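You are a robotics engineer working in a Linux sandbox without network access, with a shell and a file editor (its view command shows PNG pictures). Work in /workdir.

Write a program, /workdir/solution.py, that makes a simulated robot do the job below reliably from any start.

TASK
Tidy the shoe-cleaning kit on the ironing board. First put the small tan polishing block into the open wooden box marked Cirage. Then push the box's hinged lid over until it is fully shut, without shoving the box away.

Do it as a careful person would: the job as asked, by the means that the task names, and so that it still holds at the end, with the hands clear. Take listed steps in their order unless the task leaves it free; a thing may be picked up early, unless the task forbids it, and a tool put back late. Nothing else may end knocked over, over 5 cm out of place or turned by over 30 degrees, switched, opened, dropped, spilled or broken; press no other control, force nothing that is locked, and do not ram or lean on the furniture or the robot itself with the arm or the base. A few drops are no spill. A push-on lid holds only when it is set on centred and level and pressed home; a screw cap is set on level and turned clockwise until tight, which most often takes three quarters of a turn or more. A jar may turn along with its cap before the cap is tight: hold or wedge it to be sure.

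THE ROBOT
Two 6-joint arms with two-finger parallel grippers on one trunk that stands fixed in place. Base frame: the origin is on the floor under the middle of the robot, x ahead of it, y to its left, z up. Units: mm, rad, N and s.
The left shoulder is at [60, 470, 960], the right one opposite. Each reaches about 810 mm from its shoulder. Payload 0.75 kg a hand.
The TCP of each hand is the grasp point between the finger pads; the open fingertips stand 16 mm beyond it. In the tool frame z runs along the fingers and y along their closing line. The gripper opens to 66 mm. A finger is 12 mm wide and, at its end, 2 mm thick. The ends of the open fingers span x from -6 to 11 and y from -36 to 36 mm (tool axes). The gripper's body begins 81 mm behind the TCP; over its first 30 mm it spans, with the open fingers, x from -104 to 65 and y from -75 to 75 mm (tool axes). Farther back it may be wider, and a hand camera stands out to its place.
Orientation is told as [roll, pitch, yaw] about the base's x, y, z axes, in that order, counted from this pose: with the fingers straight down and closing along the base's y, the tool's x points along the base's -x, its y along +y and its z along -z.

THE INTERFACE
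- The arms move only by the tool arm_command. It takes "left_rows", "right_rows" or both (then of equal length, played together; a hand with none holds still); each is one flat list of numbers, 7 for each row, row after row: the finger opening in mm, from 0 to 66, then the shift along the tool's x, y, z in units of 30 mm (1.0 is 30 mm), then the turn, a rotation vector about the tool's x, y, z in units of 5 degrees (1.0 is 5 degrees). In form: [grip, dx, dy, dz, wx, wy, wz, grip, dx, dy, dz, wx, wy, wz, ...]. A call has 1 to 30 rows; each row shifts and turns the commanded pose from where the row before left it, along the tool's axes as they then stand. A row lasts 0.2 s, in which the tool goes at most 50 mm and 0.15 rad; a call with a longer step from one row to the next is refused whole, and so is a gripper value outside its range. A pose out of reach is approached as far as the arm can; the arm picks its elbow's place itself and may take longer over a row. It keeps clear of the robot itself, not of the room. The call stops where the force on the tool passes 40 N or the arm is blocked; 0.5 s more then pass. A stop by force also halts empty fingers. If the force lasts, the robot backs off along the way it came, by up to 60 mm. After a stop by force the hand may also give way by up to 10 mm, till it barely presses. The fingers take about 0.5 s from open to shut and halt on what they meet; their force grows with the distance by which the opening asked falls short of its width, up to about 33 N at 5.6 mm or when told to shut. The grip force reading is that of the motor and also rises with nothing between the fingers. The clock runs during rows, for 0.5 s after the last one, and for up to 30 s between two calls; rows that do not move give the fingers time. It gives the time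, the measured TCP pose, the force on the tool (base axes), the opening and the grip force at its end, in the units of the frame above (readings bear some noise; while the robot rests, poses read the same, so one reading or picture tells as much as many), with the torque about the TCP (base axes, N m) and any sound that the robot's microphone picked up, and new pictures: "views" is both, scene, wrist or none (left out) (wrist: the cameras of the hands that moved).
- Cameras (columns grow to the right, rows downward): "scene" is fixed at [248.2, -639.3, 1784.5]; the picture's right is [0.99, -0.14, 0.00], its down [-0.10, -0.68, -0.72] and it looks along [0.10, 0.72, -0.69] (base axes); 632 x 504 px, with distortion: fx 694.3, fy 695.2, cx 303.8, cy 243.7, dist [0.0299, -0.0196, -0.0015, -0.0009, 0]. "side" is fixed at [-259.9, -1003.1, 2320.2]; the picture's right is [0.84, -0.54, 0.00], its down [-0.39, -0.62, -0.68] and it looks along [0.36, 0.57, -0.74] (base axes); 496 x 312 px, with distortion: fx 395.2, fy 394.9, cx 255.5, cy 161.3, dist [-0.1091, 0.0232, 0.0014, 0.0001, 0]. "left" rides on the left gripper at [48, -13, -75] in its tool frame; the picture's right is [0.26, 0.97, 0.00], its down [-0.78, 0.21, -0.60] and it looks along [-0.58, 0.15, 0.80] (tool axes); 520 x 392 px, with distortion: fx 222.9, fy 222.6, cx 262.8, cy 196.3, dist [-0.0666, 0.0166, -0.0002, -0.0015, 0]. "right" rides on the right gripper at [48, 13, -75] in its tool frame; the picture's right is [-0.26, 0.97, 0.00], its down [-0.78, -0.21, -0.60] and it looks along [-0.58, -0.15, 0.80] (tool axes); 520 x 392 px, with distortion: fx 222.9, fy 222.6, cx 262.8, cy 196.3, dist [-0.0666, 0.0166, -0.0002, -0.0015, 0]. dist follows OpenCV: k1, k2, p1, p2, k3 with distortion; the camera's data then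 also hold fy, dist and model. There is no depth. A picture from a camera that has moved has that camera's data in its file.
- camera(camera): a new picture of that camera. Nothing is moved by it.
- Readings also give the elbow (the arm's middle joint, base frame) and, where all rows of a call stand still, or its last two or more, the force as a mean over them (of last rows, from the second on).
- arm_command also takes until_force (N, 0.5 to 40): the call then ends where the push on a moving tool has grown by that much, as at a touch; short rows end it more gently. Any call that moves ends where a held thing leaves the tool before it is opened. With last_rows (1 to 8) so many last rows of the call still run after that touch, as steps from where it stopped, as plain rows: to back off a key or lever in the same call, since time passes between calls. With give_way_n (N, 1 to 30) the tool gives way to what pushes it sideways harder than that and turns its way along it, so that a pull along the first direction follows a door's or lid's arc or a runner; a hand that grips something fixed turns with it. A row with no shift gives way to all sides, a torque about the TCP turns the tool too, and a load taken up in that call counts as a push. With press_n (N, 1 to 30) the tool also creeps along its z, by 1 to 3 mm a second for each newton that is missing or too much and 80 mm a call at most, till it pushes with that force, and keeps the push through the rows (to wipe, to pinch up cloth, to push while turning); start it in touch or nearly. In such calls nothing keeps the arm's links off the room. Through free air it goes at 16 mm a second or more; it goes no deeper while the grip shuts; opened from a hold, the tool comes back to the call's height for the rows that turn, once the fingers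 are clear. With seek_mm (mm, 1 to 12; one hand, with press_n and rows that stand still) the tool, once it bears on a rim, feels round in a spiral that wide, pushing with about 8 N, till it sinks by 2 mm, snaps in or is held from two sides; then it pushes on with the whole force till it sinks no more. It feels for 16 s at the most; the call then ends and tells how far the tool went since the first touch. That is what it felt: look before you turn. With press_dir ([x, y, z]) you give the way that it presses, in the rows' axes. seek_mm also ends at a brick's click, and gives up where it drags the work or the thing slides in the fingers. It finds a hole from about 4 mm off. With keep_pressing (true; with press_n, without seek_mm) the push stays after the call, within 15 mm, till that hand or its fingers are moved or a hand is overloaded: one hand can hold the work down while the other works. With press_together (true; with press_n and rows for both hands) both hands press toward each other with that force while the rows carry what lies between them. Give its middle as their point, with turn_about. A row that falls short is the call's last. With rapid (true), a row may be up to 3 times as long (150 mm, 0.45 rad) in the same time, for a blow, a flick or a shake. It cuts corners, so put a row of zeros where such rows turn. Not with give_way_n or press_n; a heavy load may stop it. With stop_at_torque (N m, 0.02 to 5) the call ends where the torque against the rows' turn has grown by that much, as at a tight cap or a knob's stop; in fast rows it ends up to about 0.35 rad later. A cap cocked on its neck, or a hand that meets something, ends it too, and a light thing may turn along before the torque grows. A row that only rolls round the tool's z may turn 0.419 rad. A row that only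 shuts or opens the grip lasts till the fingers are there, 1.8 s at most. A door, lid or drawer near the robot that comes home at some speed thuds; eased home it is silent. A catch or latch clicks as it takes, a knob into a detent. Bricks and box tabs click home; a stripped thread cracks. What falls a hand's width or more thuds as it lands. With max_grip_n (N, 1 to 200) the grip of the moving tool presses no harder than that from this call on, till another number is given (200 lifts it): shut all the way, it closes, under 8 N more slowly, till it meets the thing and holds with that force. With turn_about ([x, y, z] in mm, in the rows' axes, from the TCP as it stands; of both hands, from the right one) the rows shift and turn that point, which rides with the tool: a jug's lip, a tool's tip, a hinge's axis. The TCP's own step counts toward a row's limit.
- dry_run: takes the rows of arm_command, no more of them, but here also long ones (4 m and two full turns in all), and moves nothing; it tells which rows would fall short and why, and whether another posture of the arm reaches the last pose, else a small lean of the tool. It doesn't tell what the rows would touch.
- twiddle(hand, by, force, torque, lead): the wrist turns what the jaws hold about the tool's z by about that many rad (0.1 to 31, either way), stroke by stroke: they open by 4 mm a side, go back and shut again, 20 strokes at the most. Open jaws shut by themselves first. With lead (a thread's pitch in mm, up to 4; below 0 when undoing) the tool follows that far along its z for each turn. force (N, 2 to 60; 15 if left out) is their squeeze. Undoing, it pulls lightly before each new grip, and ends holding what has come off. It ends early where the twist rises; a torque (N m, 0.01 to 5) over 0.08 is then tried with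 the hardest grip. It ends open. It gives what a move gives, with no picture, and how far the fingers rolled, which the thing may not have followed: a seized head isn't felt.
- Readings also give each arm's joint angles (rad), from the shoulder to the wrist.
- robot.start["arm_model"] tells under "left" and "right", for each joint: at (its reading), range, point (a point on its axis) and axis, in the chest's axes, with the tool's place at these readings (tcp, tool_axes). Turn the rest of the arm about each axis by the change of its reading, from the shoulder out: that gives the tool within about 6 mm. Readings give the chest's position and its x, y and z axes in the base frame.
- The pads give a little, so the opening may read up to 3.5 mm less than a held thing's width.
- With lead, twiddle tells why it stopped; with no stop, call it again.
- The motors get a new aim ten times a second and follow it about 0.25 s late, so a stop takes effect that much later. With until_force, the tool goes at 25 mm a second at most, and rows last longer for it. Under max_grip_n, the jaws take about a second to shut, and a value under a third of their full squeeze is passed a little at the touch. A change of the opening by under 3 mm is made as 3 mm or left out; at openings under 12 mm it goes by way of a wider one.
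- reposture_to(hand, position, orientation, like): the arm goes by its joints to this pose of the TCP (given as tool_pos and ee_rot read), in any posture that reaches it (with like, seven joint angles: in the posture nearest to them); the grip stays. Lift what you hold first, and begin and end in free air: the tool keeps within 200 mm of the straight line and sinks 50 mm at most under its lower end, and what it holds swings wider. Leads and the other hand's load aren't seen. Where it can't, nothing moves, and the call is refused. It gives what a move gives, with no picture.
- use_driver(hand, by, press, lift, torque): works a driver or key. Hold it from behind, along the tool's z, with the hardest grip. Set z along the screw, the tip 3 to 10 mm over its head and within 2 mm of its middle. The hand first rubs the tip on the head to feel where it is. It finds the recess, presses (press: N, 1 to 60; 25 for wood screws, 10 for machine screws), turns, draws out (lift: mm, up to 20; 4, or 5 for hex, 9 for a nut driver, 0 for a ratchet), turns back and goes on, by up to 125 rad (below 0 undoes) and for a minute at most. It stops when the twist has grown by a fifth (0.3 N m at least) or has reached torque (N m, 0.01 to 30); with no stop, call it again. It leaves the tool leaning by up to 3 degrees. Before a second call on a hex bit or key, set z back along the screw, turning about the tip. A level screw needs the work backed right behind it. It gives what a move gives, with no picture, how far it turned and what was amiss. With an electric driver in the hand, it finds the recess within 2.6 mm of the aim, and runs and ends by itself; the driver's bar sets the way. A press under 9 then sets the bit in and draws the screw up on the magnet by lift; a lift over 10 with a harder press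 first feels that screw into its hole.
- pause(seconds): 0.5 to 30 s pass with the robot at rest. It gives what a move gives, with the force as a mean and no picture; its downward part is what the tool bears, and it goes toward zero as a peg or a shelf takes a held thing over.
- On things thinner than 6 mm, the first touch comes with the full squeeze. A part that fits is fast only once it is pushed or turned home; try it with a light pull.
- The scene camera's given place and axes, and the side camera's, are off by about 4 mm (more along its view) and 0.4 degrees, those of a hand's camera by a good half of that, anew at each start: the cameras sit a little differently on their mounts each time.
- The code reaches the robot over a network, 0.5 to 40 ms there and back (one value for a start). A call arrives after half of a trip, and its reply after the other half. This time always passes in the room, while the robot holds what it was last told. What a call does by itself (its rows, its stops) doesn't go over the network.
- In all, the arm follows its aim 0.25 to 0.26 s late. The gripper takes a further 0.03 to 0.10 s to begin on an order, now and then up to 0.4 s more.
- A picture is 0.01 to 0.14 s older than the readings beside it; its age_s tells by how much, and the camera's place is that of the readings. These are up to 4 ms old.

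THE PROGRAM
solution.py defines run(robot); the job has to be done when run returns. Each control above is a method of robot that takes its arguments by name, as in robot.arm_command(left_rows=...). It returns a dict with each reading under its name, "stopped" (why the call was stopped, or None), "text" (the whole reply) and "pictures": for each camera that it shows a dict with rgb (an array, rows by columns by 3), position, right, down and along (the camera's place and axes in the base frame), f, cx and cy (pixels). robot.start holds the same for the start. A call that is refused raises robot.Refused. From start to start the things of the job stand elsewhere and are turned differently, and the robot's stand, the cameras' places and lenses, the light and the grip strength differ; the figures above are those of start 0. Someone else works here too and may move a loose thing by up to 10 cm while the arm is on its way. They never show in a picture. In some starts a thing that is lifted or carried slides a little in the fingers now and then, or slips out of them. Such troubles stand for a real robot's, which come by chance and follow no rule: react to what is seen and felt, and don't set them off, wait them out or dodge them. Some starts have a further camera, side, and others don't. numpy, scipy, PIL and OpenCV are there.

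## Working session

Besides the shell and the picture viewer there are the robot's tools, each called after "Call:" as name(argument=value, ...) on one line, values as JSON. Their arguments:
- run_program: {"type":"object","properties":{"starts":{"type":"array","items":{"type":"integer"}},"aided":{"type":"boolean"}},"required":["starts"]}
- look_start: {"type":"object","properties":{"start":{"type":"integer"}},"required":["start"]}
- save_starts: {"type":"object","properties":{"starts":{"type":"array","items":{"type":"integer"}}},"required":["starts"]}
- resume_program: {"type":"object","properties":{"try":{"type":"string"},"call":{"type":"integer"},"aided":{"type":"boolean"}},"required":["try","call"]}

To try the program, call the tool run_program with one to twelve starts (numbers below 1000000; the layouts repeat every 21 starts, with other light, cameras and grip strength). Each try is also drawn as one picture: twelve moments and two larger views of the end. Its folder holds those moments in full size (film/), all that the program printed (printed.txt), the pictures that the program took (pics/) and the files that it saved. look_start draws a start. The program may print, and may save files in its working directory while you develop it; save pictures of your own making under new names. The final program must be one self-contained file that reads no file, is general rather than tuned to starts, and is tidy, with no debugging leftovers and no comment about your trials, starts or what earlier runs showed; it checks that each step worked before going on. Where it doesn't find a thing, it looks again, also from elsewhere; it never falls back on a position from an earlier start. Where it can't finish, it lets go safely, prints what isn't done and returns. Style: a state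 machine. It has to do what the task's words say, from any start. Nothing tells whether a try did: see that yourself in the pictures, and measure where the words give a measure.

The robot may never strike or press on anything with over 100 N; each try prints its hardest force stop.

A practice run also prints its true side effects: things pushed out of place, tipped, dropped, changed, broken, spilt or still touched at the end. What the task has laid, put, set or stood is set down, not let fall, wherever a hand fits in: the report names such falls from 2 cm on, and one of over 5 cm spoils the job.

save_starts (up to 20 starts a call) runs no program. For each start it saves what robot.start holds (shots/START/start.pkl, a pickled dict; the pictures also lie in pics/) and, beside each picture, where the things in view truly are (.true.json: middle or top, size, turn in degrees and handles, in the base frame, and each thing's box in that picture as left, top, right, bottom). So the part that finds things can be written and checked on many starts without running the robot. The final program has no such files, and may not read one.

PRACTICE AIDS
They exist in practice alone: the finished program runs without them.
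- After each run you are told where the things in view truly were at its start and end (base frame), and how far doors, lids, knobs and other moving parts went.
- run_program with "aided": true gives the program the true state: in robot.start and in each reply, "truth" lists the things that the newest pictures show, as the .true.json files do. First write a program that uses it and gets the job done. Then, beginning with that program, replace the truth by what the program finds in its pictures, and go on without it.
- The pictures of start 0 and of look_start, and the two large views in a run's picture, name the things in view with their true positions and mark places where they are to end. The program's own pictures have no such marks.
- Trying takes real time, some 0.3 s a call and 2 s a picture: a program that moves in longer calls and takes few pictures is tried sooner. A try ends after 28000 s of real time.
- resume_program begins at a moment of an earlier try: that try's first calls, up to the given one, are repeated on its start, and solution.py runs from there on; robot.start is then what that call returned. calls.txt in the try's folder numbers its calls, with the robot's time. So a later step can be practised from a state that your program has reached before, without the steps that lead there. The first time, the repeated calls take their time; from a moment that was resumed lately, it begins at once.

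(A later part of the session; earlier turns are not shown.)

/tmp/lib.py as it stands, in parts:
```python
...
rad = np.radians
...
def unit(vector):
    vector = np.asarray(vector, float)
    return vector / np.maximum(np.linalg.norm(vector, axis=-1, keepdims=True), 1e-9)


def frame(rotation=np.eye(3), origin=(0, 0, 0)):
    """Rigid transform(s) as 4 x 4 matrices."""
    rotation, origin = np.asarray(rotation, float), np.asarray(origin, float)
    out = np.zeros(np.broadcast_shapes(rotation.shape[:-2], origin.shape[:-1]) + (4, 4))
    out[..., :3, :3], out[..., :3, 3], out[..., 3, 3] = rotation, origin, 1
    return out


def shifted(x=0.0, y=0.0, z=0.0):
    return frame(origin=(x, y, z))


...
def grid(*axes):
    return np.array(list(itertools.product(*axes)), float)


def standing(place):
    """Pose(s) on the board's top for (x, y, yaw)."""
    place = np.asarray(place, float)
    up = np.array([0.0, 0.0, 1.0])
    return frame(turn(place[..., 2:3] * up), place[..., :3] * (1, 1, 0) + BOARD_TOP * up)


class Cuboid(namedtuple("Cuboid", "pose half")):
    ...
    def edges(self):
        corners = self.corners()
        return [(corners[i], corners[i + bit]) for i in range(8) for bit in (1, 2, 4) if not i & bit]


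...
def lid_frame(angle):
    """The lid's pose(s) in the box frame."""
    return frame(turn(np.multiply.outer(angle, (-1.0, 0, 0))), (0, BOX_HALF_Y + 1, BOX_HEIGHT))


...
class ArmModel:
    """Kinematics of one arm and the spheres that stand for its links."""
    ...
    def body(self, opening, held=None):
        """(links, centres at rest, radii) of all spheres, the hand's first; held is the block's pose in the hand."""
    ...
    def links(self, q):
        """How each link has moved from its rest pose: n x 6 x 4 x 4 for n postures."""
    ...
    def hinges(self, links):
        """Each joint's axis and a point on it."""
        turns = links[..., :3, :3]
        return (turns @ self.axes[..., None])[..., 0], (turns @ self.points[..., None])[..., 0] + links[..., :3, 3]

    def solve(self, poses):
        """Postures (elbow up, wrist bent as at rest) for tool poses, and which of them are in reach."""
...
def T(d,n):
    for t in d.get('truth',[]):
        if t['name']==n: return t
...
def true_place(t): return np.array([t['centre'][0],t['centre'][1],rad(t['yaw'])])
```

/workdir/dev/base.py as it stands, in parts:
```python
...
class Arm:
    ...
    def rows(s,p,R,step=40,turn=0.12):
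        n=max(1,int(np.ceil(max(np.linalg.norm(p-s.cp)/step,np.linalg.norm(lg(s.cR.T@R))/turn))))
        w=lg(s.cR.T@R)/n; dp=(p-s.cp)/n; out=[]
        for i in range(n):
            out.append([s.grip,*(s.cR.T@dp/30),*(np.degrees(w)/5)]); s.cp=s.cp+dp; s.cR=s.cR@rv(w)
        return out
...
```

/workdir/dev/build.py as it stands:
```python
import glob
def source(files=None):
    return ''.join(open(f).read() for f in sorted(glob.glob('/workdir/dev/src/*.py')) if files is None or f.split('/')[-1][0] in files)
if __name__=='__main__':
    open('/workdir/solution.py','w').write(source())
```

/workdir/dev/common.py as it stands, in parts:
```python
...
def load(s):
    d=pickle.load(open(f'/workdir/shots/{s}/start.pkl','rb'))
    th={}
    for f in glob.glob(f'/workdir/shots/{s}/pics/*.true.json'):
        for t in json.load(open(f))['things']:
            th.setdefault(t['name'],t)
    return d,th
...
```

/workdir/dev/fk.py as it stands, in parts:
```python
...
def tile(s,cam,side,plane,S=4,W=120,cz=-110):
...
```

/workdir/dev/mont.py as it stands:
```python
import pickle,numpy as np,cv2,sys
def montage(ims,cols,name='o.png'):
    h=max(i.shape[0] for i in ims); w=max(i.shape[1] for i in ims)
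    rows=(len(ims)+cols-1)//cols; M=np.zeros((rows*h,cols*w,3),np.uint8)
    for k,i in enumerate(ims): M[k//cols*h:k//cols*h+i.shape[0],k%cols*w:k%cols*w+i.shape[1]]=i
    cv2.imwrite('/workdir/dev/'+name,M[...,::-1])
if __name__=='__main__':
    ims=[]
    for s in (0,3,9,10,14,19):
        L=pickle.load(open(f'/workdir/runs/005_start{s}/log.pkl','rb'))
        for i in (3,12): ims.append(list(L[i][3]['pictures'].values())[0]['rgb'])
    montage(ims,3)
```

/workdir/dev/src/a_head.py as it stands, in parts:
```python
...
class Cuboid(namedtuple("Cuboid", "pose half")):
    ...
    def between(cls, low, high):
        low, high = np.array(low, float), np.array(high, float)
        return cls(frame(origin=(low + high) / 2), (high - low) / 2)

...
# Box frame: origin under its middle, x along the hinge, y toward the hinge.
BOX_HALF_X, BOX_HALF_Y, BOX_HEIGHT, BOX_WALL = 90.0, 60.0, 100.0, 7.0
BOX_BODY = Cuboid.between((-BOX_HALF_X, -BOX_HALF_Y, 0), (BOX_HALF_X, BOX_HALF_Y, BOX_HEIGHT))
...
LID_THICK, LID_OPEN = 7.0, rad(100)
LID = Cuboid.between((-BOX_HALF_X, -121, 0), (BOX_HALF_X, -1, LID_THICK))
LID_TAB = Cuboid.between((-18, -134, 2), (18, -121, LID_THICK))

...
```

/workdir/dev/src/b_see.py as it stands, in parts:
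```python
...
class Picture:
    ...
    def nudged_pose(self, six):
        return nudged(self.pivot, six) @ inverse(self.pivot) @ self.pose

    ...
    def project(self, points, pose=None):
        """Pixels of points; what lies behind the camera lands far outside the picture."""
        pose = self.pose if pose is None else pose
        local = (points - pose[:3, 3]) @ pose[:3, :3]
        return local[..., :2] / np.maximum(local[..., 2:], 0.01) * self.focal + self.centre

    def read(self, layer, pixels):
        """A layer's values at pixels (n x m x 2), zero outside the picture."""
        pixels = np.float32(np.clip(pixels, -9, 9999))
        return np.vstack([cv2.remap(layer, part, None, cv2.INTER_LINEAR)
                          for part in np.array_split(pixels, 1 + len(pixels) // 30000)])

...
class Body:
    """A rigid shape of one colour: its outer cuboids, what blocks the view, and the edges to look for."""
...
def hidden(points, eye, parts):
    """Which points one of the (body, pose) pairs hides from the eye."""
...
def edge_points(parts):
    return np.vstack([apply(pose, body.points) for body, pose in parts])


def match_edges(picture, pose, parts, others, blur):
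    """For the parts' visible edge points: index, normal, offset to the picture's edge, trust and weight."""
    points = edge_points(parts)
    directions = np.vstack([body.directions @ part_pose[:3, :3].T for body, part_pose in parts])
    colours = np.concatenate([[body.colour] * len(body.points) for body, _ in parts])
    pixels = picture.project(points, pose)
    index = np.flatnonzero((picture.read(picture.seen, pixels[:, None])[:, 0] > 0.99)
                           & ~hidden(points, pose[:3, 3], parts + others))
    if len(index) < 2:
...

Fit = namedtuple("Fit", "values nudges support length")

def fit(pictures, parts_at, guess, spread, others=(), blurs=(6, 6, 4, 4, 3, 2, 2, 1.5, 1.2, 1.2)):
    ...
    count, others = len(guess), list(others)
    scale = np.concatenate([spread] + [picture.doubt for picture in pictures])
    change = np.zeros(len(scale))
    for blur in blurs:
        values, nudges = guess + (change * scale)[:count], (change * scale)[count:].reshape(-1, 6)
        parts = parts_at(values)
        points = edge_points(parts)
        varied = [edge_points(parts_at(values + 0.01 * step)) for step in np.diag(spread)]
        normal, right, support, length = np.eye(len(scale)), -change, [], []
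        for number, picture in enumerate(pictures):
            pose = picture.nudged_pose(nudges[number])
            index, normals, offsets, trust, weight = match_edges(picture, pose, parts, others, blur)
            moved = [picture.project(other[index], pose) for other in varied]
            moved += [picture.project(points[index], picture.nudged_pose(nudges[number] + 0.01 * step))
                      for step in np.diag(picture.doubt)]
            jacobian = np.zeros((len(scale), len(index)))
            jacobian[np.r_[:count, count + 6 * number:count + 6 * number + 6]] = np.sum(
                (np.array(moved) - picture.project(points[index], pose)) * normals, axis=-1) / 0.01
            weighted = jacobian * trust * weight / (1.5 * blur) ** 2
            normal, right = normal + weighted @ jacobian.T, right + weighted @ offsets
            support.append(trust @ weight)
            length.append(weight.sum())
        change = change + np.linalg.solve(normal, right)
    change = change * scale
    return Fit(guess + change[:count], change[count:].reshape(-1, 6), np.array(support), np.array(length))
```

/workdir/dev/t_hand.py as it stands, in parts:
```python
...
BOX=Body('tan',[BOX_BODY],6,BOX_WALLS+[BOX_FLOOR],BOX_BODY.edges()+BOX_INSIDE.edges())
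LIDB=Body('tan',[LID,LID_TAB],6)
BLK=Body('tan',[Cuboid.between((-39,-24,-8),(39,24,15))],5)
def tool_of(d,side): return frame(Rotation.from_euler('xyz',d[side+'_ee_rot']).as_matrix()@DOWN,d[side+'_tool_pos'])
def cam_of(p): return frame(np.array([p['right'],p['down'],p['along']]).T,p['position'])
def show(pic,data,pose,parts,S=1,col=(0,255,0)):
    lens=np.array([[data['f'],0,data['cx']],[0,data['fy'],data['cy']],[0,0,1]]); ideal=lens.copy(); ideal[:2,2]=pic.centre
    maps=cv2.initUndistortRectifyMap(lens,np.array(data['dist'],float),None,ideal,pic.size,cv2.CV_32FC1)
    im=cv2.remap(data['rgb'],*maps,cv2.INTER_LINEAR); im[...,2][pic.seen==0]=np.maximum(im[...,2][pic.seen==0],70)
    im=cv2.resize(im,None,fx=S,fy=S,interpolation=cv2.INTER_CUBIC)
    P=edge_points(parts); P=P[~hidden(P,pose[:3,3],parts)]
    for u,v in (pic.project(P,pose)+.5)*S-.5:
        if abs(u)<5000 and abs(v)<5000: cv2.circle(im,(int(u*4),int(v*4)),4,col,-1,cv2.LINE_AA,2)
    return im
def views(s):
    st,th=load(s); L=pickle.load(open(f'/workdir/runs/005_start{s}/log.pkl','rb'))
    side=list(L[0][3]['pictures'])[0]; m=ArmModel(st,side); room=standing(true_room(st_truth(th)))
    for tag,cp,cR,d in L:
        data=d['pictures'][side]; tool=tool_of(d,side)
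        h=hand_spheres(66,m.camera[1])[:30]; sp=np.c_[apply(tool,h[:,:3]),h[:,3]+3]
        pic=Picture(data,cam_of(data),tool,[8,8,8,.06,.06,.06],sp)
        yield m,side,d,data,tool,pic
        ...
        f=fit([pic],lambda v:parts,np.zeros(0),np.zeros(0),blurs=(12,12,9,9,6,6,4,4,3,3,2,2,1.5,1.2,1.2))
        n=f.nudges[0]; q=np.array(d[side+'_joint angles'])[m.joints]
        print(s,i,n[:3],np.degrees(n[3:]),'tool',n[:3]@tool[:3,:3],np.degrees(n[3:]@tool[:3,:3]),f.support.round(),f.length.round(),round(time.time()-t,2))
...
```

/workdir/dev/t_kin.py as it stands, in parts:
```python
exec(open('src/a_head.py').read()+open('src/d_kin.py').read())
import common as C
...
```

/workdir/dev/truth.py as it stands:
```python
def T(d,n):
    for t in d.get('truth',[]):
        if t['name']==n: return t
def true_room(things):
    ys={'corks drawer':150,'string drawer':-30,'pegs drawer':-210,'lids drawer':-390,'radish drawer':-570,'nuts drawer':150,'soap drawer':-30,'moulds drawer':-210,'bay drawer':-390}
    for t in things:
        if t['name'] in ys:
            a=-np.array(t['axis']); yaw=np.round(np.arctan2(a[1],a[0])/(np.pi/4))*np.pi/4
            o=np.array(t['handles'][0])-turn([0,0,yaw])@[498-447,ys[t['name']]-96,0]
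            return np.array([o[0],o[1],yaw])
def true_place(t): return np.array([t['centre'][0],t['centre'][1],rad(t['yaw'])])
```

View /workdir/dev/h3.png

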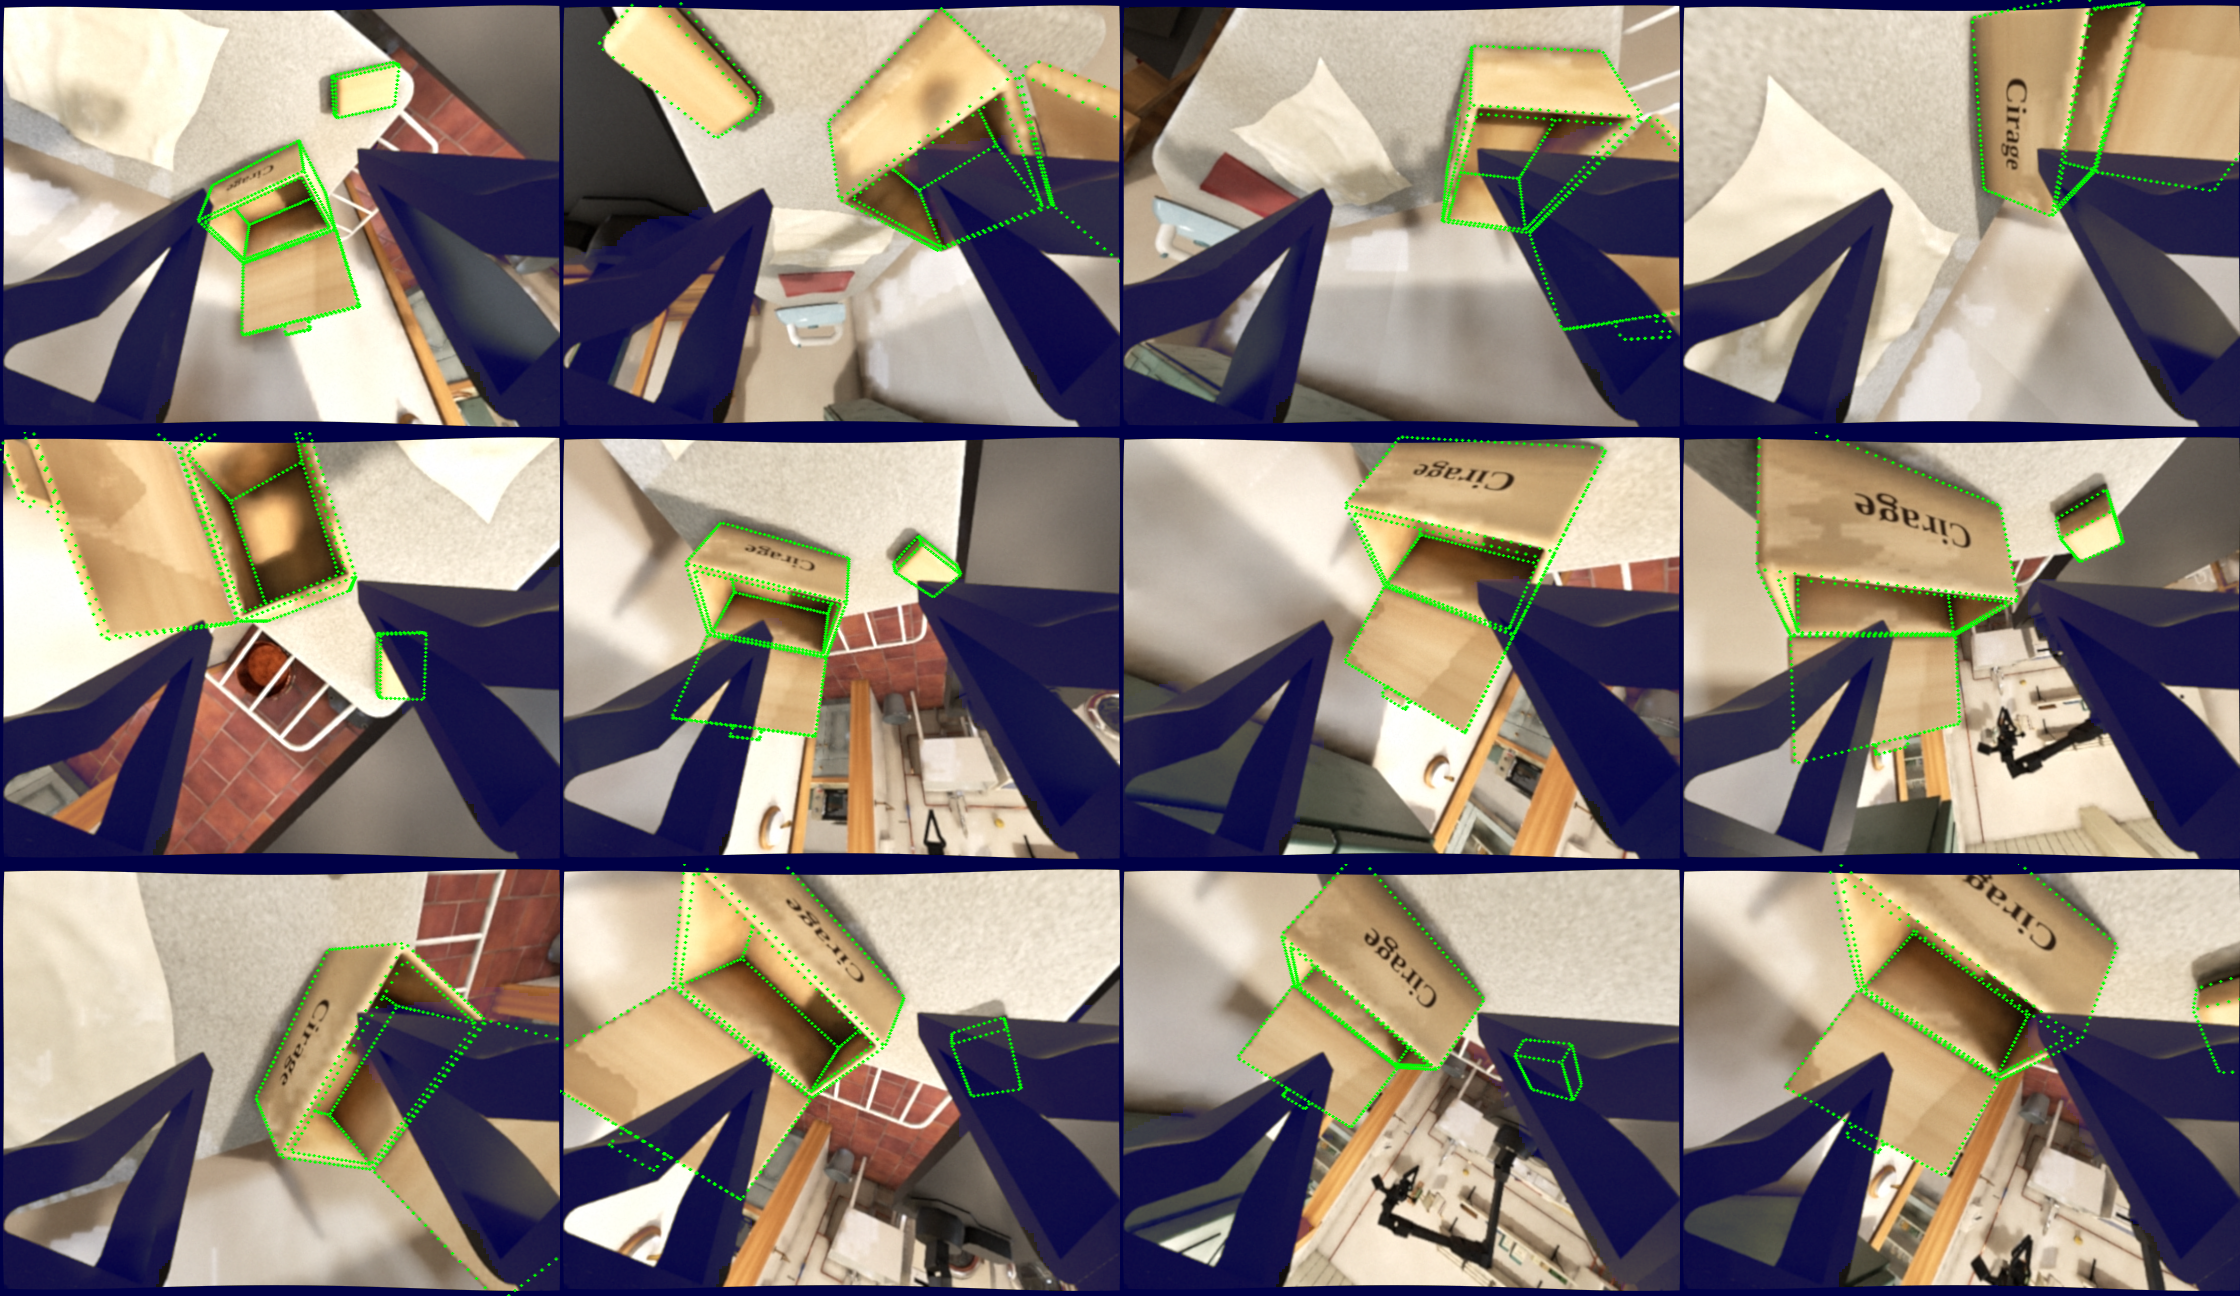

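```bash
cd /workdir/dev; cat > t_zoom.py <<'E'
exec(open('t_hand.py').read().split("if __name__")[0])
N={(o[0],o[1]):o[5] for o in pickle.load(open('nudges.pkl','rb'))}
ims=[]
for s,i,(x0,y0) in ((3,1,(30,10)),(3,1,(300,10)),(3,4,(130,10)),(3,9,(80,10)),(0,12,(140,10)),(9,12,(20,10))):
    m,side,d,data,tool,pic=list(views(s))[i]
    b=T(d,'shoe polish box'); k=T(d,'felt polishing block'); l=T(d,'shoe polish box lid')
    box=standing(true_place(b)); parts=[(BOX,box),(LIDB,box@lid_frame(rad(100.3)))]
    if k: parts.append((BLK,standing(true_place(k))@shifted(z=16)))
    im=show(pic,data,pic.nudged_pose(N[s,i]),parts,3)
    ims.append(im[y0*3:y0*3+750,x0*3:x0*3+750])
montage(ims,3)
E
python t_zoom.py
```

```text
(no output)
```

View /workdir/dev/o.png

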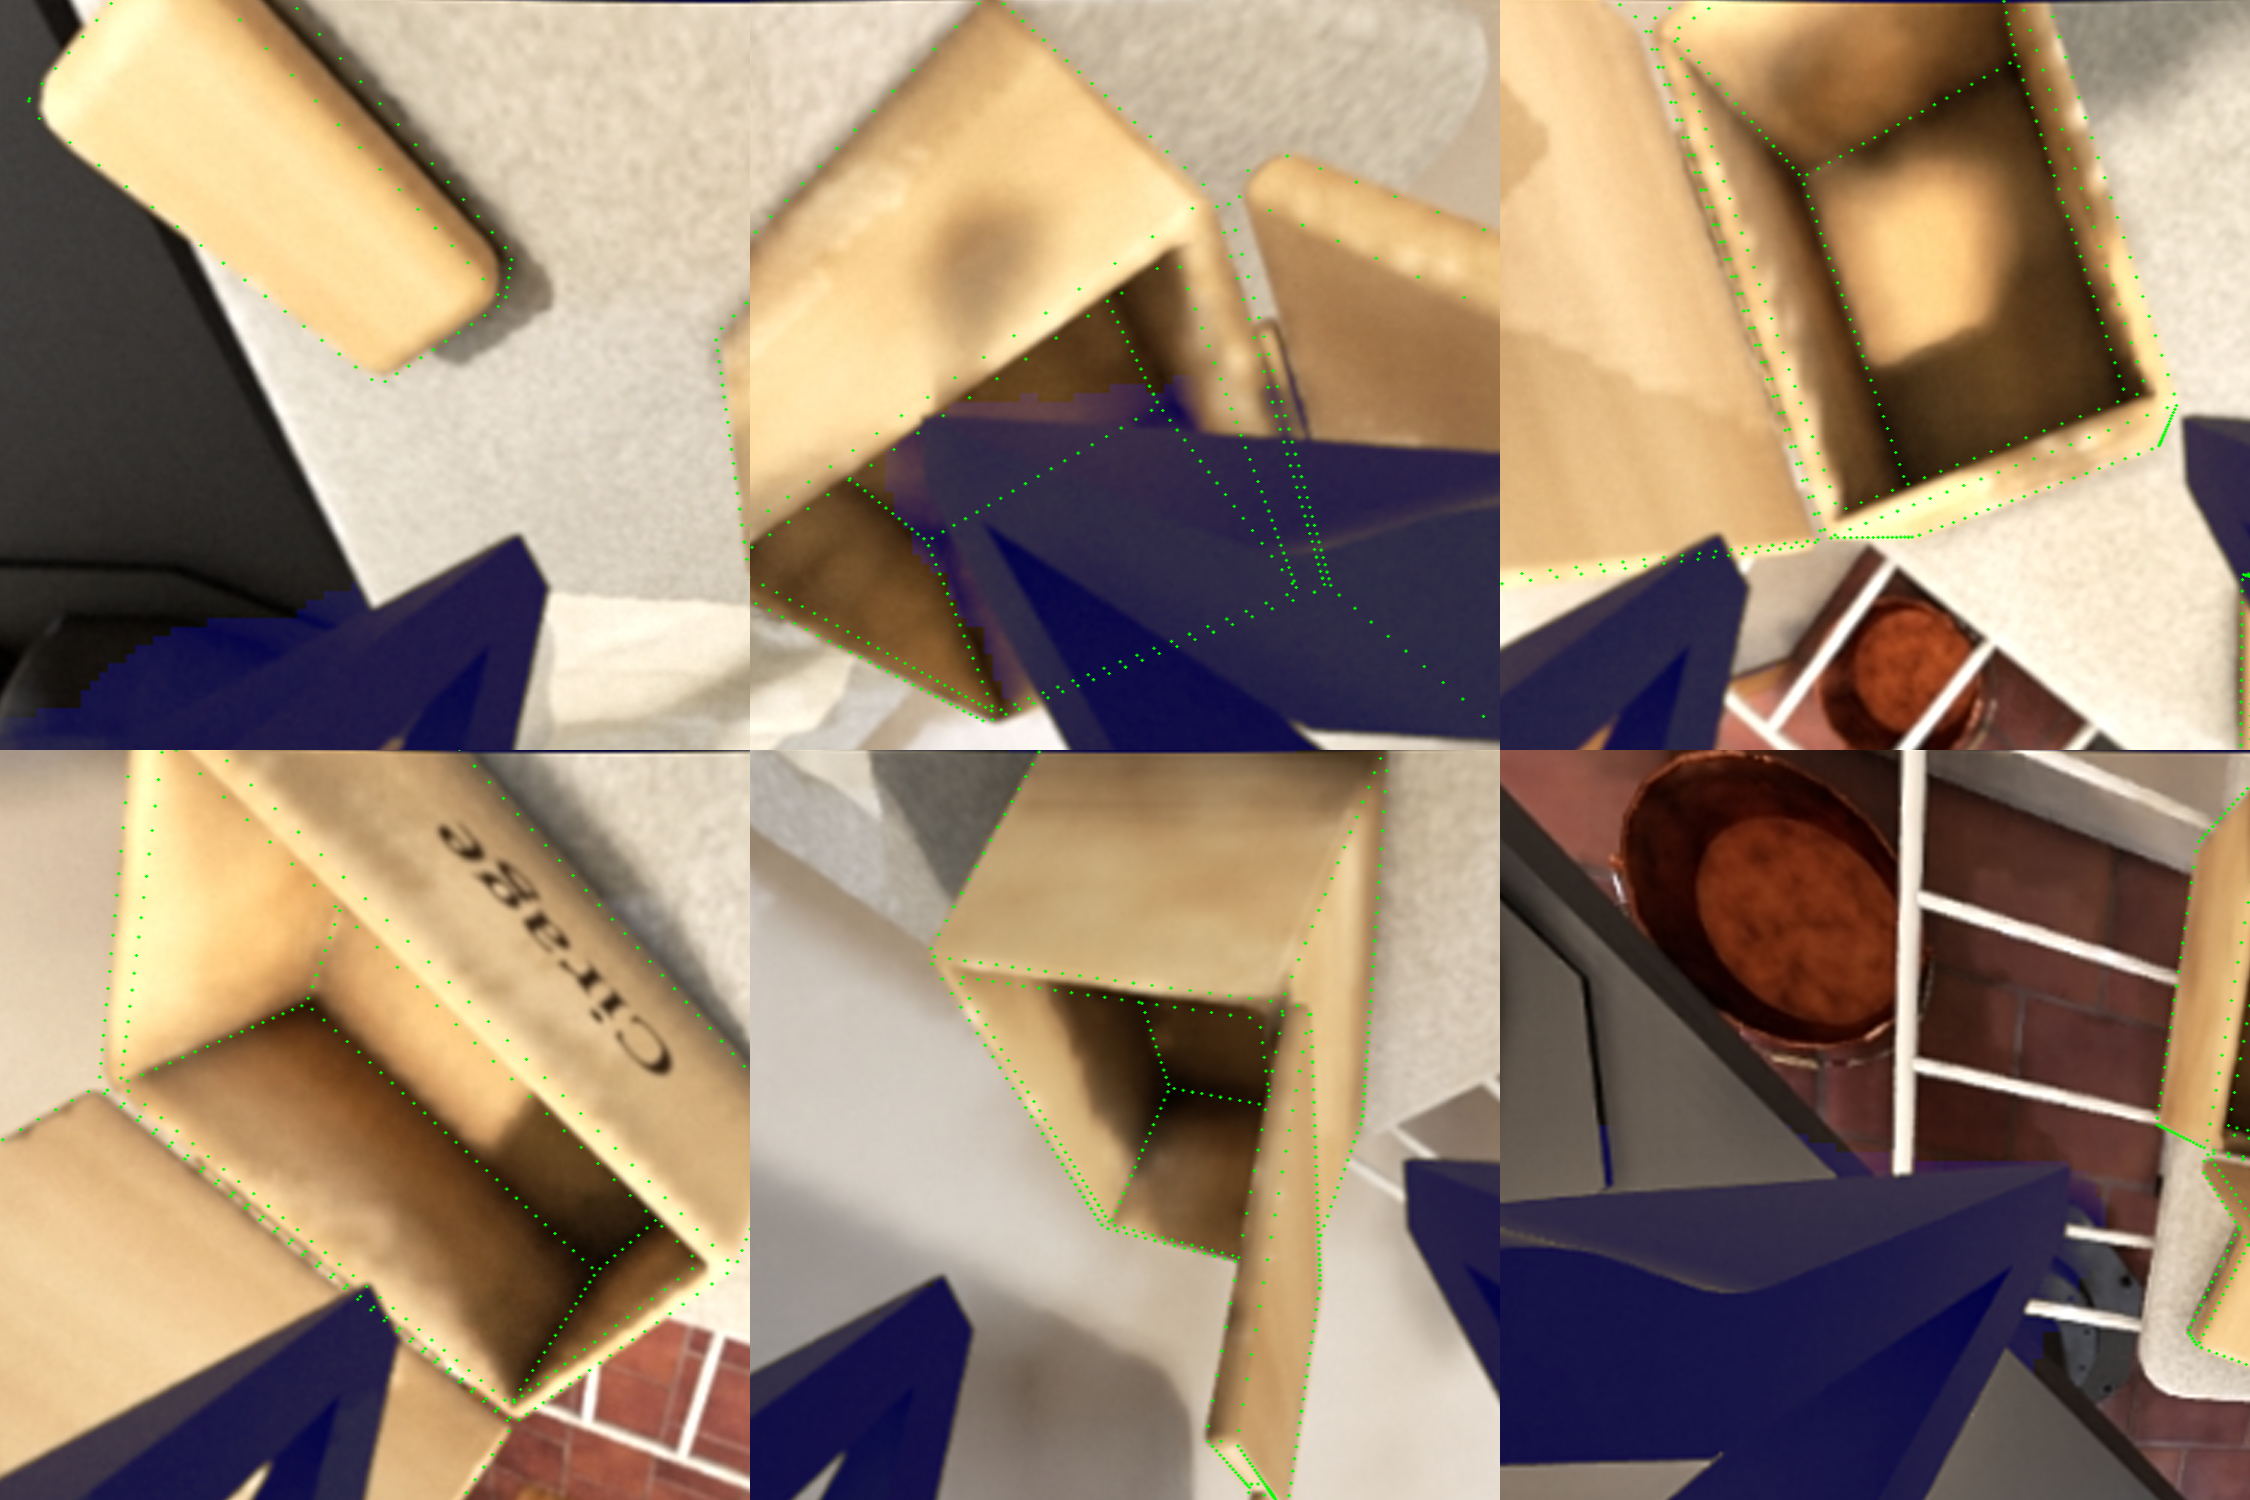

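```bash
cd /workdir/dev; cat > t_geo.py <<'E'
exec(open('t_hand.py').read().split("if __name__")[0])
N={(o[0],o[1]):o[5] for o in pickle.load(open('nudges.pkl','rb'))}
names='hx hy H wall floor lidnear lidfar lidlo lidhi lidhx tabhx tabfar tablo tabhi bx by blo bhi'.split()
g0=np.array([90,60,100,7,7,-2,-121,1,7,90,18,-134,2,7,39,24,-8,15.])
def bodies(g,ref=None):
    hx,hy,H,w,fl,ln,lf,ll,lh,lx,tx,tf,tl,th,bx,by,bl,bh=g
    B=Cuboid.between
    outer=B((-hx,-hy,0),(hx,hy,H)); inner=B((w-hx,w-hy,fl),(hx-w,hy-w,H))
    walls=[B((-hx,-hy,0),(w-hx,hy,H)),B((hx-w,-hy,0),(hx,hy,H)),B((-hx,-hy,0),(hx,w-hy,H)),B((-hx,hy-w,0),(hx,hy,H)),B((-hx,-hy,-20),(hx,hy,fl))]
    lid=[B((-lx,lf,ll),(lx,ln,lh)),B((-tx,tf,tl),(tx,lf,th))]; blk=[B((-bx,-by,bl),(bx,by,bh))]
    out=[]
    for k,(o,s,e) in enumerate((([outer],walls,outer.edges()+inner.edges()),(lid,lid,lid[0].edges()+lid[1].edges()),(blk,blk,blk[0].edges()))):
        b=Body('tan',o,6,s,e); b.counts=ref[k].counts if ref else [max(1,round(np.linalg.norm(q-p)/6)) for p,q in e]
        b.points=np.vstack([p+(np.arange(c)[:,None]+.5)/c*(q-p) for (p,q),c in zip(e,b.counts)]); b.directions=np.vstack([np.tile(unit(q-p),(c,1)) for (p,q),c in zip(e,b.counts)])
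        out.append(b)
    return out
ref=bodies(g0); res=[]
for s in (0,3,9,10,14,19):
    pics=[]; V=list(views(s)); idx=[i for i in range(len(V)) if (s!=14 or i>0) and (s!=19 or i<10)]
    for i in idx:
        m,side,d,data,tool,pic=V[i]; pic.pose=pic.nudged_pose(N[s,i]); pics.append(pic)
        if T(d,'shoe polish box'): b=T(d,'shoe polish box')
        if T(d,'felt polishing block'): k=T(d,'felt polishing block')
        if T(d,'shoe polish box lid'): l=T(d,'shoe polish box lid')
    def at(v):
        B,Ld,K=bodies(v[:18],ref); box=standing(true_place(b)+[0,0,v[21]])
        return [(B,box),(Ld,box@lid_frame(rad(l['now']))),(K,standing(true_place(k)+v[18:21])@shifted(z=16))]
    sp=np.r_[np.full(18,2.),.5,.5,.01,.005]; sp[0]=0.01
    f=fit(pics,at,np.r_[g0,0,0,0,0],sp,blurs=(3,3,3,2,2,2,1.5,1.5,1.2,1.2))
    print(s,l['now'],f.values[:18].round(1),f.support.sum()/f.length.sum()); res.append(f.values[:18])
print(dict(zip(names,np.mean(res,0).round(1).tolist())))
E
python t_geo.py
```

```text
0 100.3 [  90.    59.9  100.2    0.6   -0.8    0.7 -124.4    4.6    6.5   94.6   18.8 -135.8    5.1    7.1   39.5   24.4   -8.8    9.7] 0.7347397429996914
3 100.3 [  90.    59.5  100.8    2.4   -1.2   -0.6 -122.1    2.9    7.9   91.9   15.  -133.1    4.4    8.9   38.4   23.6   -9.8   12.4] 0.6580400064704172
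9 100.3 [  90.    59.6  101.2    0.9    1.4    0.1 -120.4    2.1    7.6   92.5   15.2 -132.2    4.1    8.3   39.9   25.1   -7.4   11.3] 0.7061955189018665
10 100.3 [  90.    59.7  100.4    2.1    2.4    0.6 -123.     3.7    6.3   92.8   16.4 -133.8    4.1    6.3   38.9   24.7   -8.6   10.2] 0.6975239920522104
14 105.0 [  90.    58.7  100.1    1.     2.7    0.2 -122.4    4.1    6.6   91.6   15.2 -132.7    3.7    6.3   38.7   24.3   -9.5    9.7] 0.7309189593611621
19 100.3 [  90.    59.   101.4    1.3   -1.5   -0.7 -121.8    1.7    5.6   91.9   15.4 -132.6    3.2    6.7   38.3   24.8   -5.9   12.4] 0.7009034280367766
{'hx': 90.0, 'hy': 59.4, 'H': 100.7, 'wall': 1.4, 'floor': 0.5, 'lidnear': 0.0, 'lidfar': -122.4, 'lidlo': 3.2, 'lidhi': 6.7, 'lidhx': 92.5, 'tabhx': 16.0, 'tabfar': -133.4, 'tablo': 4.1, 'tabhi': 7.3, 'bx': 39.0, 'by': 24.5, 'blo': -8.3, 'bhi': 11.0}
```

```bash
cd /workdir/dev; python - <<'E'
s=open('src/b_see.py').read()
a=s.index('def match_edges'); b=s.index('Fit = namedtuple')
new='''def contours(picture, pose, parts, others):
    """The parts' edge points that stand out against what is behind them.

    Gives their indices, the outward normals in the picture, and the layer in which each shows:
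    its own colour, or only the light where a thing of the same colour is behind it.
    """
    points, eye = edge_points(parts), pose[:3, 3]
    directions = np.vstack([body.directions @ part_pose[:3, :3].T for body, part_pose in parts])
    layers = np.concatenate([[body.colour] * len(body.points) for body, _ in parts]).astype(object)
    pixels = picture.project(points, pose)
    sight = unit(points - eye)
    aside = unit(np.cross(directions, sight))
    left, right = (hidden(points + 3 * sight + side * aside, eye, parts + others) for side in (1, -1))
    outward = aside * np.where(left, -1, 1)[:, None]
    for colour in set(layers):
        alike = [part for part in parts + others if part[0].colour == colour]
        layers[(layers == colour) & hidden(points + 3 * (points + 2 * outward - eye), eye, alike)] = "light"
    tangents = unit(picture.project(points + directions, pose) - pixels)
    normals = tangents[:, ::-1] * (1, -1)
    normals *= np.sign(np.sum(normals * (picture.project(points + outward, pose) - pixels), axis=1, keepdims=True))
    index = np.flatnonzero((left != right) & (picture.read(picture.seen, pixels[:, None])[:, 0] > 0.99))
    return index, normals[index], layers[index]


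def match_edges(picture, pixels, normals, layers, blur):
    """How far along its normal each contour point finds an edge, and how surely."""
    reach = int(2.5 * blur) + 2
    steps = np.arange(-reach, reach + 1)
    across = pixels[:, None] + steps[:, None] * normals[:, None]
    tangents = normals[:, None, ::-1] * (1, -1)
    strength = np.zeros(across.shape[:2])
    for name in set(layers):
        profile = sum(picture.read(picture.layers[name], across + shift * tangents) for shift in (-1.5, 0, 1.5)) / 3
        slope = np.gradient(profile, axis=1)[layers == name]
        strength[layers == name] = (0.5 * np.tanh(np.abs(slope) / 0.2) ** 2 if name == "light"
                                    else (np.minimum(slope, 0) / 0.15) ** 2)
    votes = strength * (picture.read(picture.seen, across) > 0.99) * np.exp(-0.5 * (steps / blur) ** 2)
    total = votes.sum(axis=1)
    return votes @ steps / (total + 1e-6), total / (total + 0.3)


'''
s=s[:a]+new+s[b:]
a=s.index("        normal, right, support, length = np.eye"); b=s.index("        change = change + np.linalg.solve")
s=s[:a]+'''        normal, right = np.eye(len(scale)), -change
        support, length = np.zeros((2, len(pictures)))
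        for number, picture in enumerate(pictures):
            pose = picture.nudged_pose(nudges[number])
            index, normals, layers = contours(picture, pose, parts, others)
            if len(index) < 3:
                continue
            pixels = picture.project(points[index], pose)
            offsets, trust = match_edges(picture, pixels, normals, layers, blur)
            gaps = np.linalg.norm(np.diff(pixels, axis=0), axis=1)
            weight = np.minimum(np.minimum(np.r_[gaps, 4], np.r_[4, gaps]), 4) / 4
            moved = [picture.project(other[index], pose) for other in varied]
            moved += [picture.project(points[index], picture.nudged_pose(nudges[number] + 0.01 * step))
                      for step in np.diag(picture.doubt)]
            jacobian = np.zeros((len(scale), len(index)))
            jacobian[np.r_[:count, count + 6 * number:count + 6 * number + 6]] = np.sum(
                (np.array(moved) - pixels) * normals, axis=-1) / 0.01
            weighted = jacobian * trust * weight / (1.5 * blur) ** 2
            normal, right = normal + weighted @ jacobian.T, right + weighted @ offsets
            outline = layers != "light"
            support[number], length[number] = trust[outline] @ weight[outline], weight[outline].sum()
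'''+s[b:]
s=s.replace("count:].reshape(-1, 6), np.array(support), np.array(length))","count:].reshape(-1, 6), support, length)")
open('src/b_see.py','w').write(s)
t=open('t_hand.py').read()
t=t.replace("P=edge_points(parts); P=P[~hidden(P,pose[:3,3],parts)]\n    for u,v in (pic.project(P,pose)+.5)*S-.5:\n        if abs(u)<5000 and abs(v)<5000: cv2.circle(im,(int(u*4),int(v*4)),4,col,-1,cv2.LINE_AA,2)",
"ix,nn,ly=contours(pic,pose,parts,list(others)); P=edge_points(parts)[ix]\n    for (u,v),l in zip((pic.project(P,pose)+.5)*S-.5,ly):\n        cv2.circle(im,(int(u*4),int(v*4)),4,(0,255,255) if l=='light' else col,-1,cv2.LINE_AA,2)").replace("S=1,col=(0,255,0))","S=1,col=(0,255,0),others=())")
open('t_hand.py','w').write(t)
E
python t_hand.py > /tmp/hand.txt; python t_geo.py
```

```text
0 100.3 [  90.    59.9  100.7    2.9    7.    -2.5 -124.5    3.1    6.5   93.2   19.2 -136.3    4.4    6.2   39.5   24.2   -7.    11.4] 0.8647500895357323
3 100.3 [  90.    59.5  100.8    4.8    7.    -2.3 -123.     4.1    4.3   92.2   16.  -133.9    5.5    6.2   38.6   23.9   -5.8   14.2] 0.7833704416782844
9 100.3 [  90.    60.   101.5    3.1    7.    -2.1 -122.1    2.1    7.6   92.4   15.  -133.4    3.2    8.7   39.9   24.9   -6.8   12.7] 0.9097948644728429
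10 100.3 [  90.    59.1  100.     5.4    7.    -1.6 -122.3    3.     3.1   91.6   16.4 -133.3    3.9    4.6   38.4   24.5   -7.    12.4] 0.7438041426720805
14 105.0 [  90.    58.3  101.4    3.4    7.    -2.5 -123.6    3.3    3.5   91.2   15.2 -133.7    3.1    4.7   38.9   24.6   -6.6   11.4] 0.737030437082634
19 100.3 [  90.    58.5   98.7    4.1    7.    -0.7 -121.     2.9    3.    92.7   16.2 -132.     3.4    6.1   38.6   24.7   -3.    14.1] 0.7745714884620869
{'hx': 90.0, 'hy': 59.2, 'H': 100.5, 'wall': 4.0, 'floor': 7.0, 'lidnear': -1.9, 'lidfar': -122.7, 'lidlo': 3.1, 'lidhi': 4.7, 'lidhx': 92.2, 'tabhx': 16.3, 'tabfar': -133.8, 'tablo': 3.9, 'tabhi': 6.1, 'bx': 39.0, 'by': 24.5, 'blo': -6.0, 'bhi': 12.7}
```

```bash
cd /workdir/dev; python - <<'E'
s=open('src/a_head.py').read()
s=s.replace("90.0, 60.0, 100.0, 7.0","90.0, 60.0, 100.0, 6.0")
s=s.replace("LID = Cuboid.between((-BOX_HALF_X, -121, 0), (BOX_HALF_X, -1, LID_THICK))","LID = Cuboid.between((-92, -123, 1.5), (92, -1.5, LID_THICK))")
s=s.replace("LID_TAB = Cuboid.between((-18, -134, 2), (18, -121, LID_THICK))","LID_TAB = Cuboid.between((-16, -134, 3), (16, -123, LID_THICK))")
open('src/a_head.py','w').write(s)
t=open('t_hand.py').read().replace("(-39,-24,-8),(39,24,15)","(-39,-24.5,-7),(39,24.5,13)")
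open('t_hand.py','w').write(t)
E
python t_hand.py > /tmp/hand.txt; cat > t_err.py <<'E'
exec(open('t_hand.py').read().split("if __name__")[0])
D=pickle.load(open('nudges.pkl','rb'))
for s in (0,3,9,10,14,19):
    st,th=load(s); rows=[o for o in D if o[0]==s and o[6]>0.6*o[7] and o[7]>80]; m=ArmModel(st,rows[0][2])
    Y=np.array([o[5] for o in rows]); W=np.array([1,1,1,200,200,200.])
    def design(kind,o):
        q,tool=o[3],o[4]; L=m.links(q); ax,pt=m.hinges(L); ax,pt=ax[0],pt[0]; R=tool[:3,:3]
        J=np.vstack([np.cross(ax,tool[:3,3]-pt).T,ax.T]); cols=[]
        for k in kind:
            if k=='J': cols.append(J*0.02)
            if k=='r': cols.append(np.vstack([np.zeros((3,6)),ax.T])*0.02)
            if k=='B': cols.append(np.diag([10,10,10,.05,.05,.05]))
            if k=='b': cols.append(np.diag([10,10,10,.05,.05,.05])[:,:3])
            if k=='T': cols.append(np.kron(np.eye(2),R)*[10,10,10,.05,.05,.05])
            if k=='t': cols.append((np.kron(np.eye(2),R)*[10,10,10,.05,.05,.05])[:,:3])
            if k=='G':
                c=tool[:3,3]-R[:,2]*130; tq=np.sum(ax*np.cross(c-pt,[0,0,-1.]),1); cols.append(J*tq/300*0.02)
            if k=='F':
                tq=J[:3].T@o[8]; cols.append(J*np.sign(tq)*0.005)
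        return np.hstack(cols)
    print('start',s,len(rows),'mean',Y.mean(0)[:3],np.degrees(Y.mean(0)[3:]))
    for kind in ('B','T','BT','J','Jt','JT','Jb','Jtb','JBT','rtb','JtG','JtF','JBTG'):
        A=np.array([design(kind,o) for o in rows])*W[:,None]; y=Y*W; E=[]
        for i in range(len(rows)):
            k=np.arange(len(rows))!=i; a=A[k].reshape(-1,A.shape[2]); x=np.linalg.solve(a.T@a/4+np.eye(a.shape[1]),a.T@y[k].ravel()/4); E.append((y[i]-A[i]@x)/W)
        E=np.array(E); print('   %5s'%kind,np.sqrt((E[:,:3]**2).mean(0)),np.degrees(np.sqrt((E[:,3:]**2).mean(0))), x if kind in('Jt','Jtb') else '')
E
python t_err.py
```

```text
start 0 21 mean [2.87 1.29 0.23] [-0.97 -1.54  1.14]
       B [3.32 1.72 3.67] [0.38 0.27 0.45] 
       T [2.57 1.77 3.57] [0.74 1.06 0.62] 
      BT [2.39 1.63 3.54] [0.4  0.29 0.46] 
       J [2.72 1.96 2.18] [0.43 0.32 0.34] 
      Jt [1.62 1.39 1.94] [0.43 0.31 0.35] [ 0.36 -0.18  0.21 -1.44 -0.3  -0.74 -0.23  0.1   0.27]
      JT [1.65 1.37 1.98] [0.37 0.32 0.34] 
      Jb [2.1  1.77 1.92] [0.43 0.32 0.37] 
     Jtb [1.68 1.42 1.88] [0.43 0.32 0.35] [ 0.29 -0.38  0.55 -1.42 -0.41 -0.77 -0.2   0.07  0.28  0.03  0.16  0.07]
     JBT [1.61 1.45 1.7 ] [0.39 0.34 0.35] 
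     rtb [2.39 1.63 3.54] [0.42 0.3  0.34] 
     JtG [1.64 1.34 1.84] [0.44 0.32 0.35] 
     JtF [1.58 1.33 1.98] [0.42 0.31 0.33] 
    JBTG [1.6  1.4  1.67] [0.39 0.34 0.36] 
start 3 20 mean [-0.59  1.62 -1.54] [0.21 0.7  0.99]
       B [4.4  2.55 2.65] [0.77 1.49 0.78] 
       T [4.49 2.6  2.37] [0.84 1.38 0.76] 
      BT [4.44 2.61 2.4 ] [0.48 1.2  0.74] 
       J [4.49 2.07 2.07] [0.37 1.01 0.61] 
      Jt [4.53 2.04 2.  ] [0.4  1.   0.65] [-0.27 -0.07  0.01  1.18  0.   -1.45 -0.1   0.01  0.22]
      JT [4.53 2.05 2.  ] [0.43 1.06 0.67] 
      Jb [4.55 2.14 2.18] [0.36 1.03 0.6 ] 
     Jtb [4.36 2.38 1.81] [0.36 1.02 0.58] [-0.65  0.35  0.18  1.19 -0.56 -1.71 -0.12  0.02  0.62 -0.5   0.01  0.79]
     JBT [4.4  2.41 1.92] [0.43 1.07 0.59] 
     rtb [4.44 2.61 2.4 ] [0.38 1.02 0.58] 
     JtG [4.56 2.05 1.91] [0.41 1.01 0.65] 
     JtF [4.65 2.1  2.11] [0.41 1.02 0.66] 
    JBTG [4.44 2.42 1.9 ] [0.45 1.07 0.59] 
start 9 23 mean [-5.   -1.24 -2.2 ] [-2.7   2.71  2.13]
       B [2.7  2.22 3.46] [0.74 0.82 0.53] 
       T [5.28 2.84 4.01] [1.76 2.61 0.92] 
      BT [2.53 1.66 3.31] [0.69 0.86 0.54] 
       J [2.22 1.29 1.07] [0.39 0.38 0.41] 
      Jt [2.19 1.44 1.06] [0.39 0.38 0.42] [-0.85 -0.29  0.04  2.99  0.09  1.64 -0.06 -0.05 -0.  ]
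      JT [2.18 1.44 1.07] [0.41 0.38 0.43] 
      Jb [2.27 1.35 1.04] [0.39 0.38 0.43] 
     Jtb [2.16 1.42 1.02] [0.4  0.38 0.43] [-0.78 -0.08 -0.15  2.96  0.08  1.7  -0.08 -0.07  0.05 -0.08  0.16  0.03]
     JBT [2.22 1.31 1.14] [0.4  0.43 0.43] 
     rtb [2.53 1.66 3.31] [0.38 0.4  0.42] 
     JtG [2.18 1.39 1.09] [0.4  0.39 0.42] 
     JtF [2.17 1.42 1.1 ] [0.4  0.38 0.43] 
    JBTG [2.24 1.32 1.24] [0.4  0.44 0.43] 
start 10 23 mean [1.07 4.5  3.75] [ 3.05  1.37 -2.1 ]
       B [2.3  1.74 2.4 ] [0.71 0.98 1.3 ] 
       T [2.52 4.23 2.66] [0.77 1.   0.73] 
      BT [1.97 1.64 2.17] [0.34 0.57 0.61] 
       J [2.29 1.73 2.1 ] [0.23 0.62 0.38] 
      Jt [1.92 1.55 1.83] [0.25 0.56 0.34] [-0.41  0.17 -0.68  0.31  1.71 -3.92 -0.26 -0.02 -0.15]
      JT [1.86 1.49 1.76] [0.28 0.41 0.38] 
      Jb [2.29 1.73 1.9 ] [0.25 0.48 0.33] 
     Jtb [1.81 1.46 1.55] [0.25 0.48 0.32] [ 0.01 -0.02  0.02  0.31  1.58 -3.38 -0.21 -0.05 -0.27  0.53  0.07  0.27]
     JBT [1.84 1.49 1.65] [0.24 0.34 0.34] 
     rtb [1.97 1.64 2.17] [0.26 0.49 0.33] 
     JtG [1.87 1.6  1.68] [0.25 0.53 0.34] 
     JtF [1.88 1.52 1.45] [0.3  0.57 0.36] 
    JBTG [1.87 1.51 1.67] [0.25 0.34 0.34] 
start 14 23 mean [-9.94  7.43  6.43] [ 0.02 -4.    2.05]
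       B [5.19 6.82 4.05] [0.85 0.79 1.3 ] 
       T [5.37 8.28 5.11] [1.87 3.23 1.59] 
      BT [2.32 3.24 5.19] [0.72 0.86 1.28] 
       J [4.43 4.79 2.8 ] [0.63 0.58 0.5 ] 
      Jt [2.29 2.47 2.57] [0.51 0.65 0.42] [ 1.7  -0.65  1.47 -2.88 -2.84  0.44  0.47  0.1  -0.78]
      JT [2.23 2.48 2.58] [0.53 0.59 0.39] 
      Jb [3.03 3.9  2.2 ] [0.51 0.45 0.48] 
     Jtb [1.82 2.49 2.06] [0.51 0.49 0.38] [ 1.07  0.09  0.18 -2.81 -2.66 -0.21  0.41  0.09 -0.59 -0.92 -0.12 -0.1 ]
     JBT [1.81 2.51 2.25] [0.52 0.46 0.39] 
     rtb [2.32 3.24 5.19] [0.53 0.51 0.38] 
     JtG [2.35 2.5  2.26] [0.5  0.58 0.41] 
     JtF [2.14 2.62 2.66] [0.51 0.61 0.43] 
    JBTG [1.85 2.54 2.32] [0.51 0.45 0.39] 
start 19 22 mean [-2.18  5.75  0.8 ] [-1.53 -2.22  3.3 ]
       B [6.37 3.4  3.33] [0.81 1.32 0.78] 
       T [7.08 6.17 3.5 ] [0.68 1.11 0.87] 
      BT [6.52 3.74 3.4 ] [0.63 0.57 0.83] 
       J [6.37 3.55 2.71] [0.74 0.75 0.77] 
      Jt [6.53 4.   2.65] [0.79 0.7  0.8 ] [ 0.95  0.16 -0.44 -1.02 -0.33 -2.57  0.13 -0.01  0.19]
      JT [6.48 3.97 2.71] [0.69 0.75 0.82] 
      Jb [6.49 3.78 2.96] [0.79 0.54 0.88] 
     Jtb [6.44 3.85 3.23] [0.8  0.51 0.85] [ 0.28  0.67 -1.12 -0.93 -0.3  -3.17  0.07 -0.08  0.41 -0.8   0.08  0.07]
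     JBT [6.38 4.02 3.52] [0.71 0.5  0.84] 
     rtb [6.52 3.74 3.4 ] [0.79 0.47 0.81] 
     JtG [6.57 3.96 2.89] [0.81 0.68 0.81] 
     JtF [6.62 4.15 2.76] [0.76 0.71 0.8 ] 
    JBTG [6.37 3.91 3.58] [0.72 0.49 0.85] 
```

```bash
cd /workdir/dev; cat > t_lag.py <<'E'
exec(open('t_hand.py').read().split("if __name__")[0])
import matplotlib; matplotlib.use('Agg'); import matplotlib.pyplot as plt
fig,ax=plt.subplots(2,3,figsize=(15,9))
for s in (0,3,9,10,14,19):
    st,th=load(s); L=pickle.load(open(f'/workdir/runs/005_start{s}/log.pkl','rb'))
    side=list(L[0][3]['pictures'])[0]; m=ArmModel(st,side)
    qc,ok=m.solve(np.array([frame(cR,cp) for _,cp,cR,_ in L])); qr,_=m.solve(np.array([tool_of(d,side) for *_,d in L]))
    qq=np.array([d[side+'_joint angles'] for *_,d in L])[:,m.joints]
    print(s,np.abs(qr-qq).max(0).round(4))
    e=(qr-qc)[1:]; dq=np.diff(qc,axis=0)
    for j in range(6): ax[j//3,j%3].plot(dq[:,j],e[:,j],'.',label=str(s)); ax[j//3,j%3].grid(True)
plt.legend(); plt.tight_layout(); plt.savefig('o.png')
E
python t_lag.py
```

```text
Traceback (most recent call last):
  File "/workdir/dev/t_lag.py", line 2, in <module>
    import matplotlib; matplotlib.use('Agg'); import matplotlib.pyplot as plt
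    ^^^^^^^^^^^^^^^^^
ModuleNotFoundError: No module named 'matplotlib'
```

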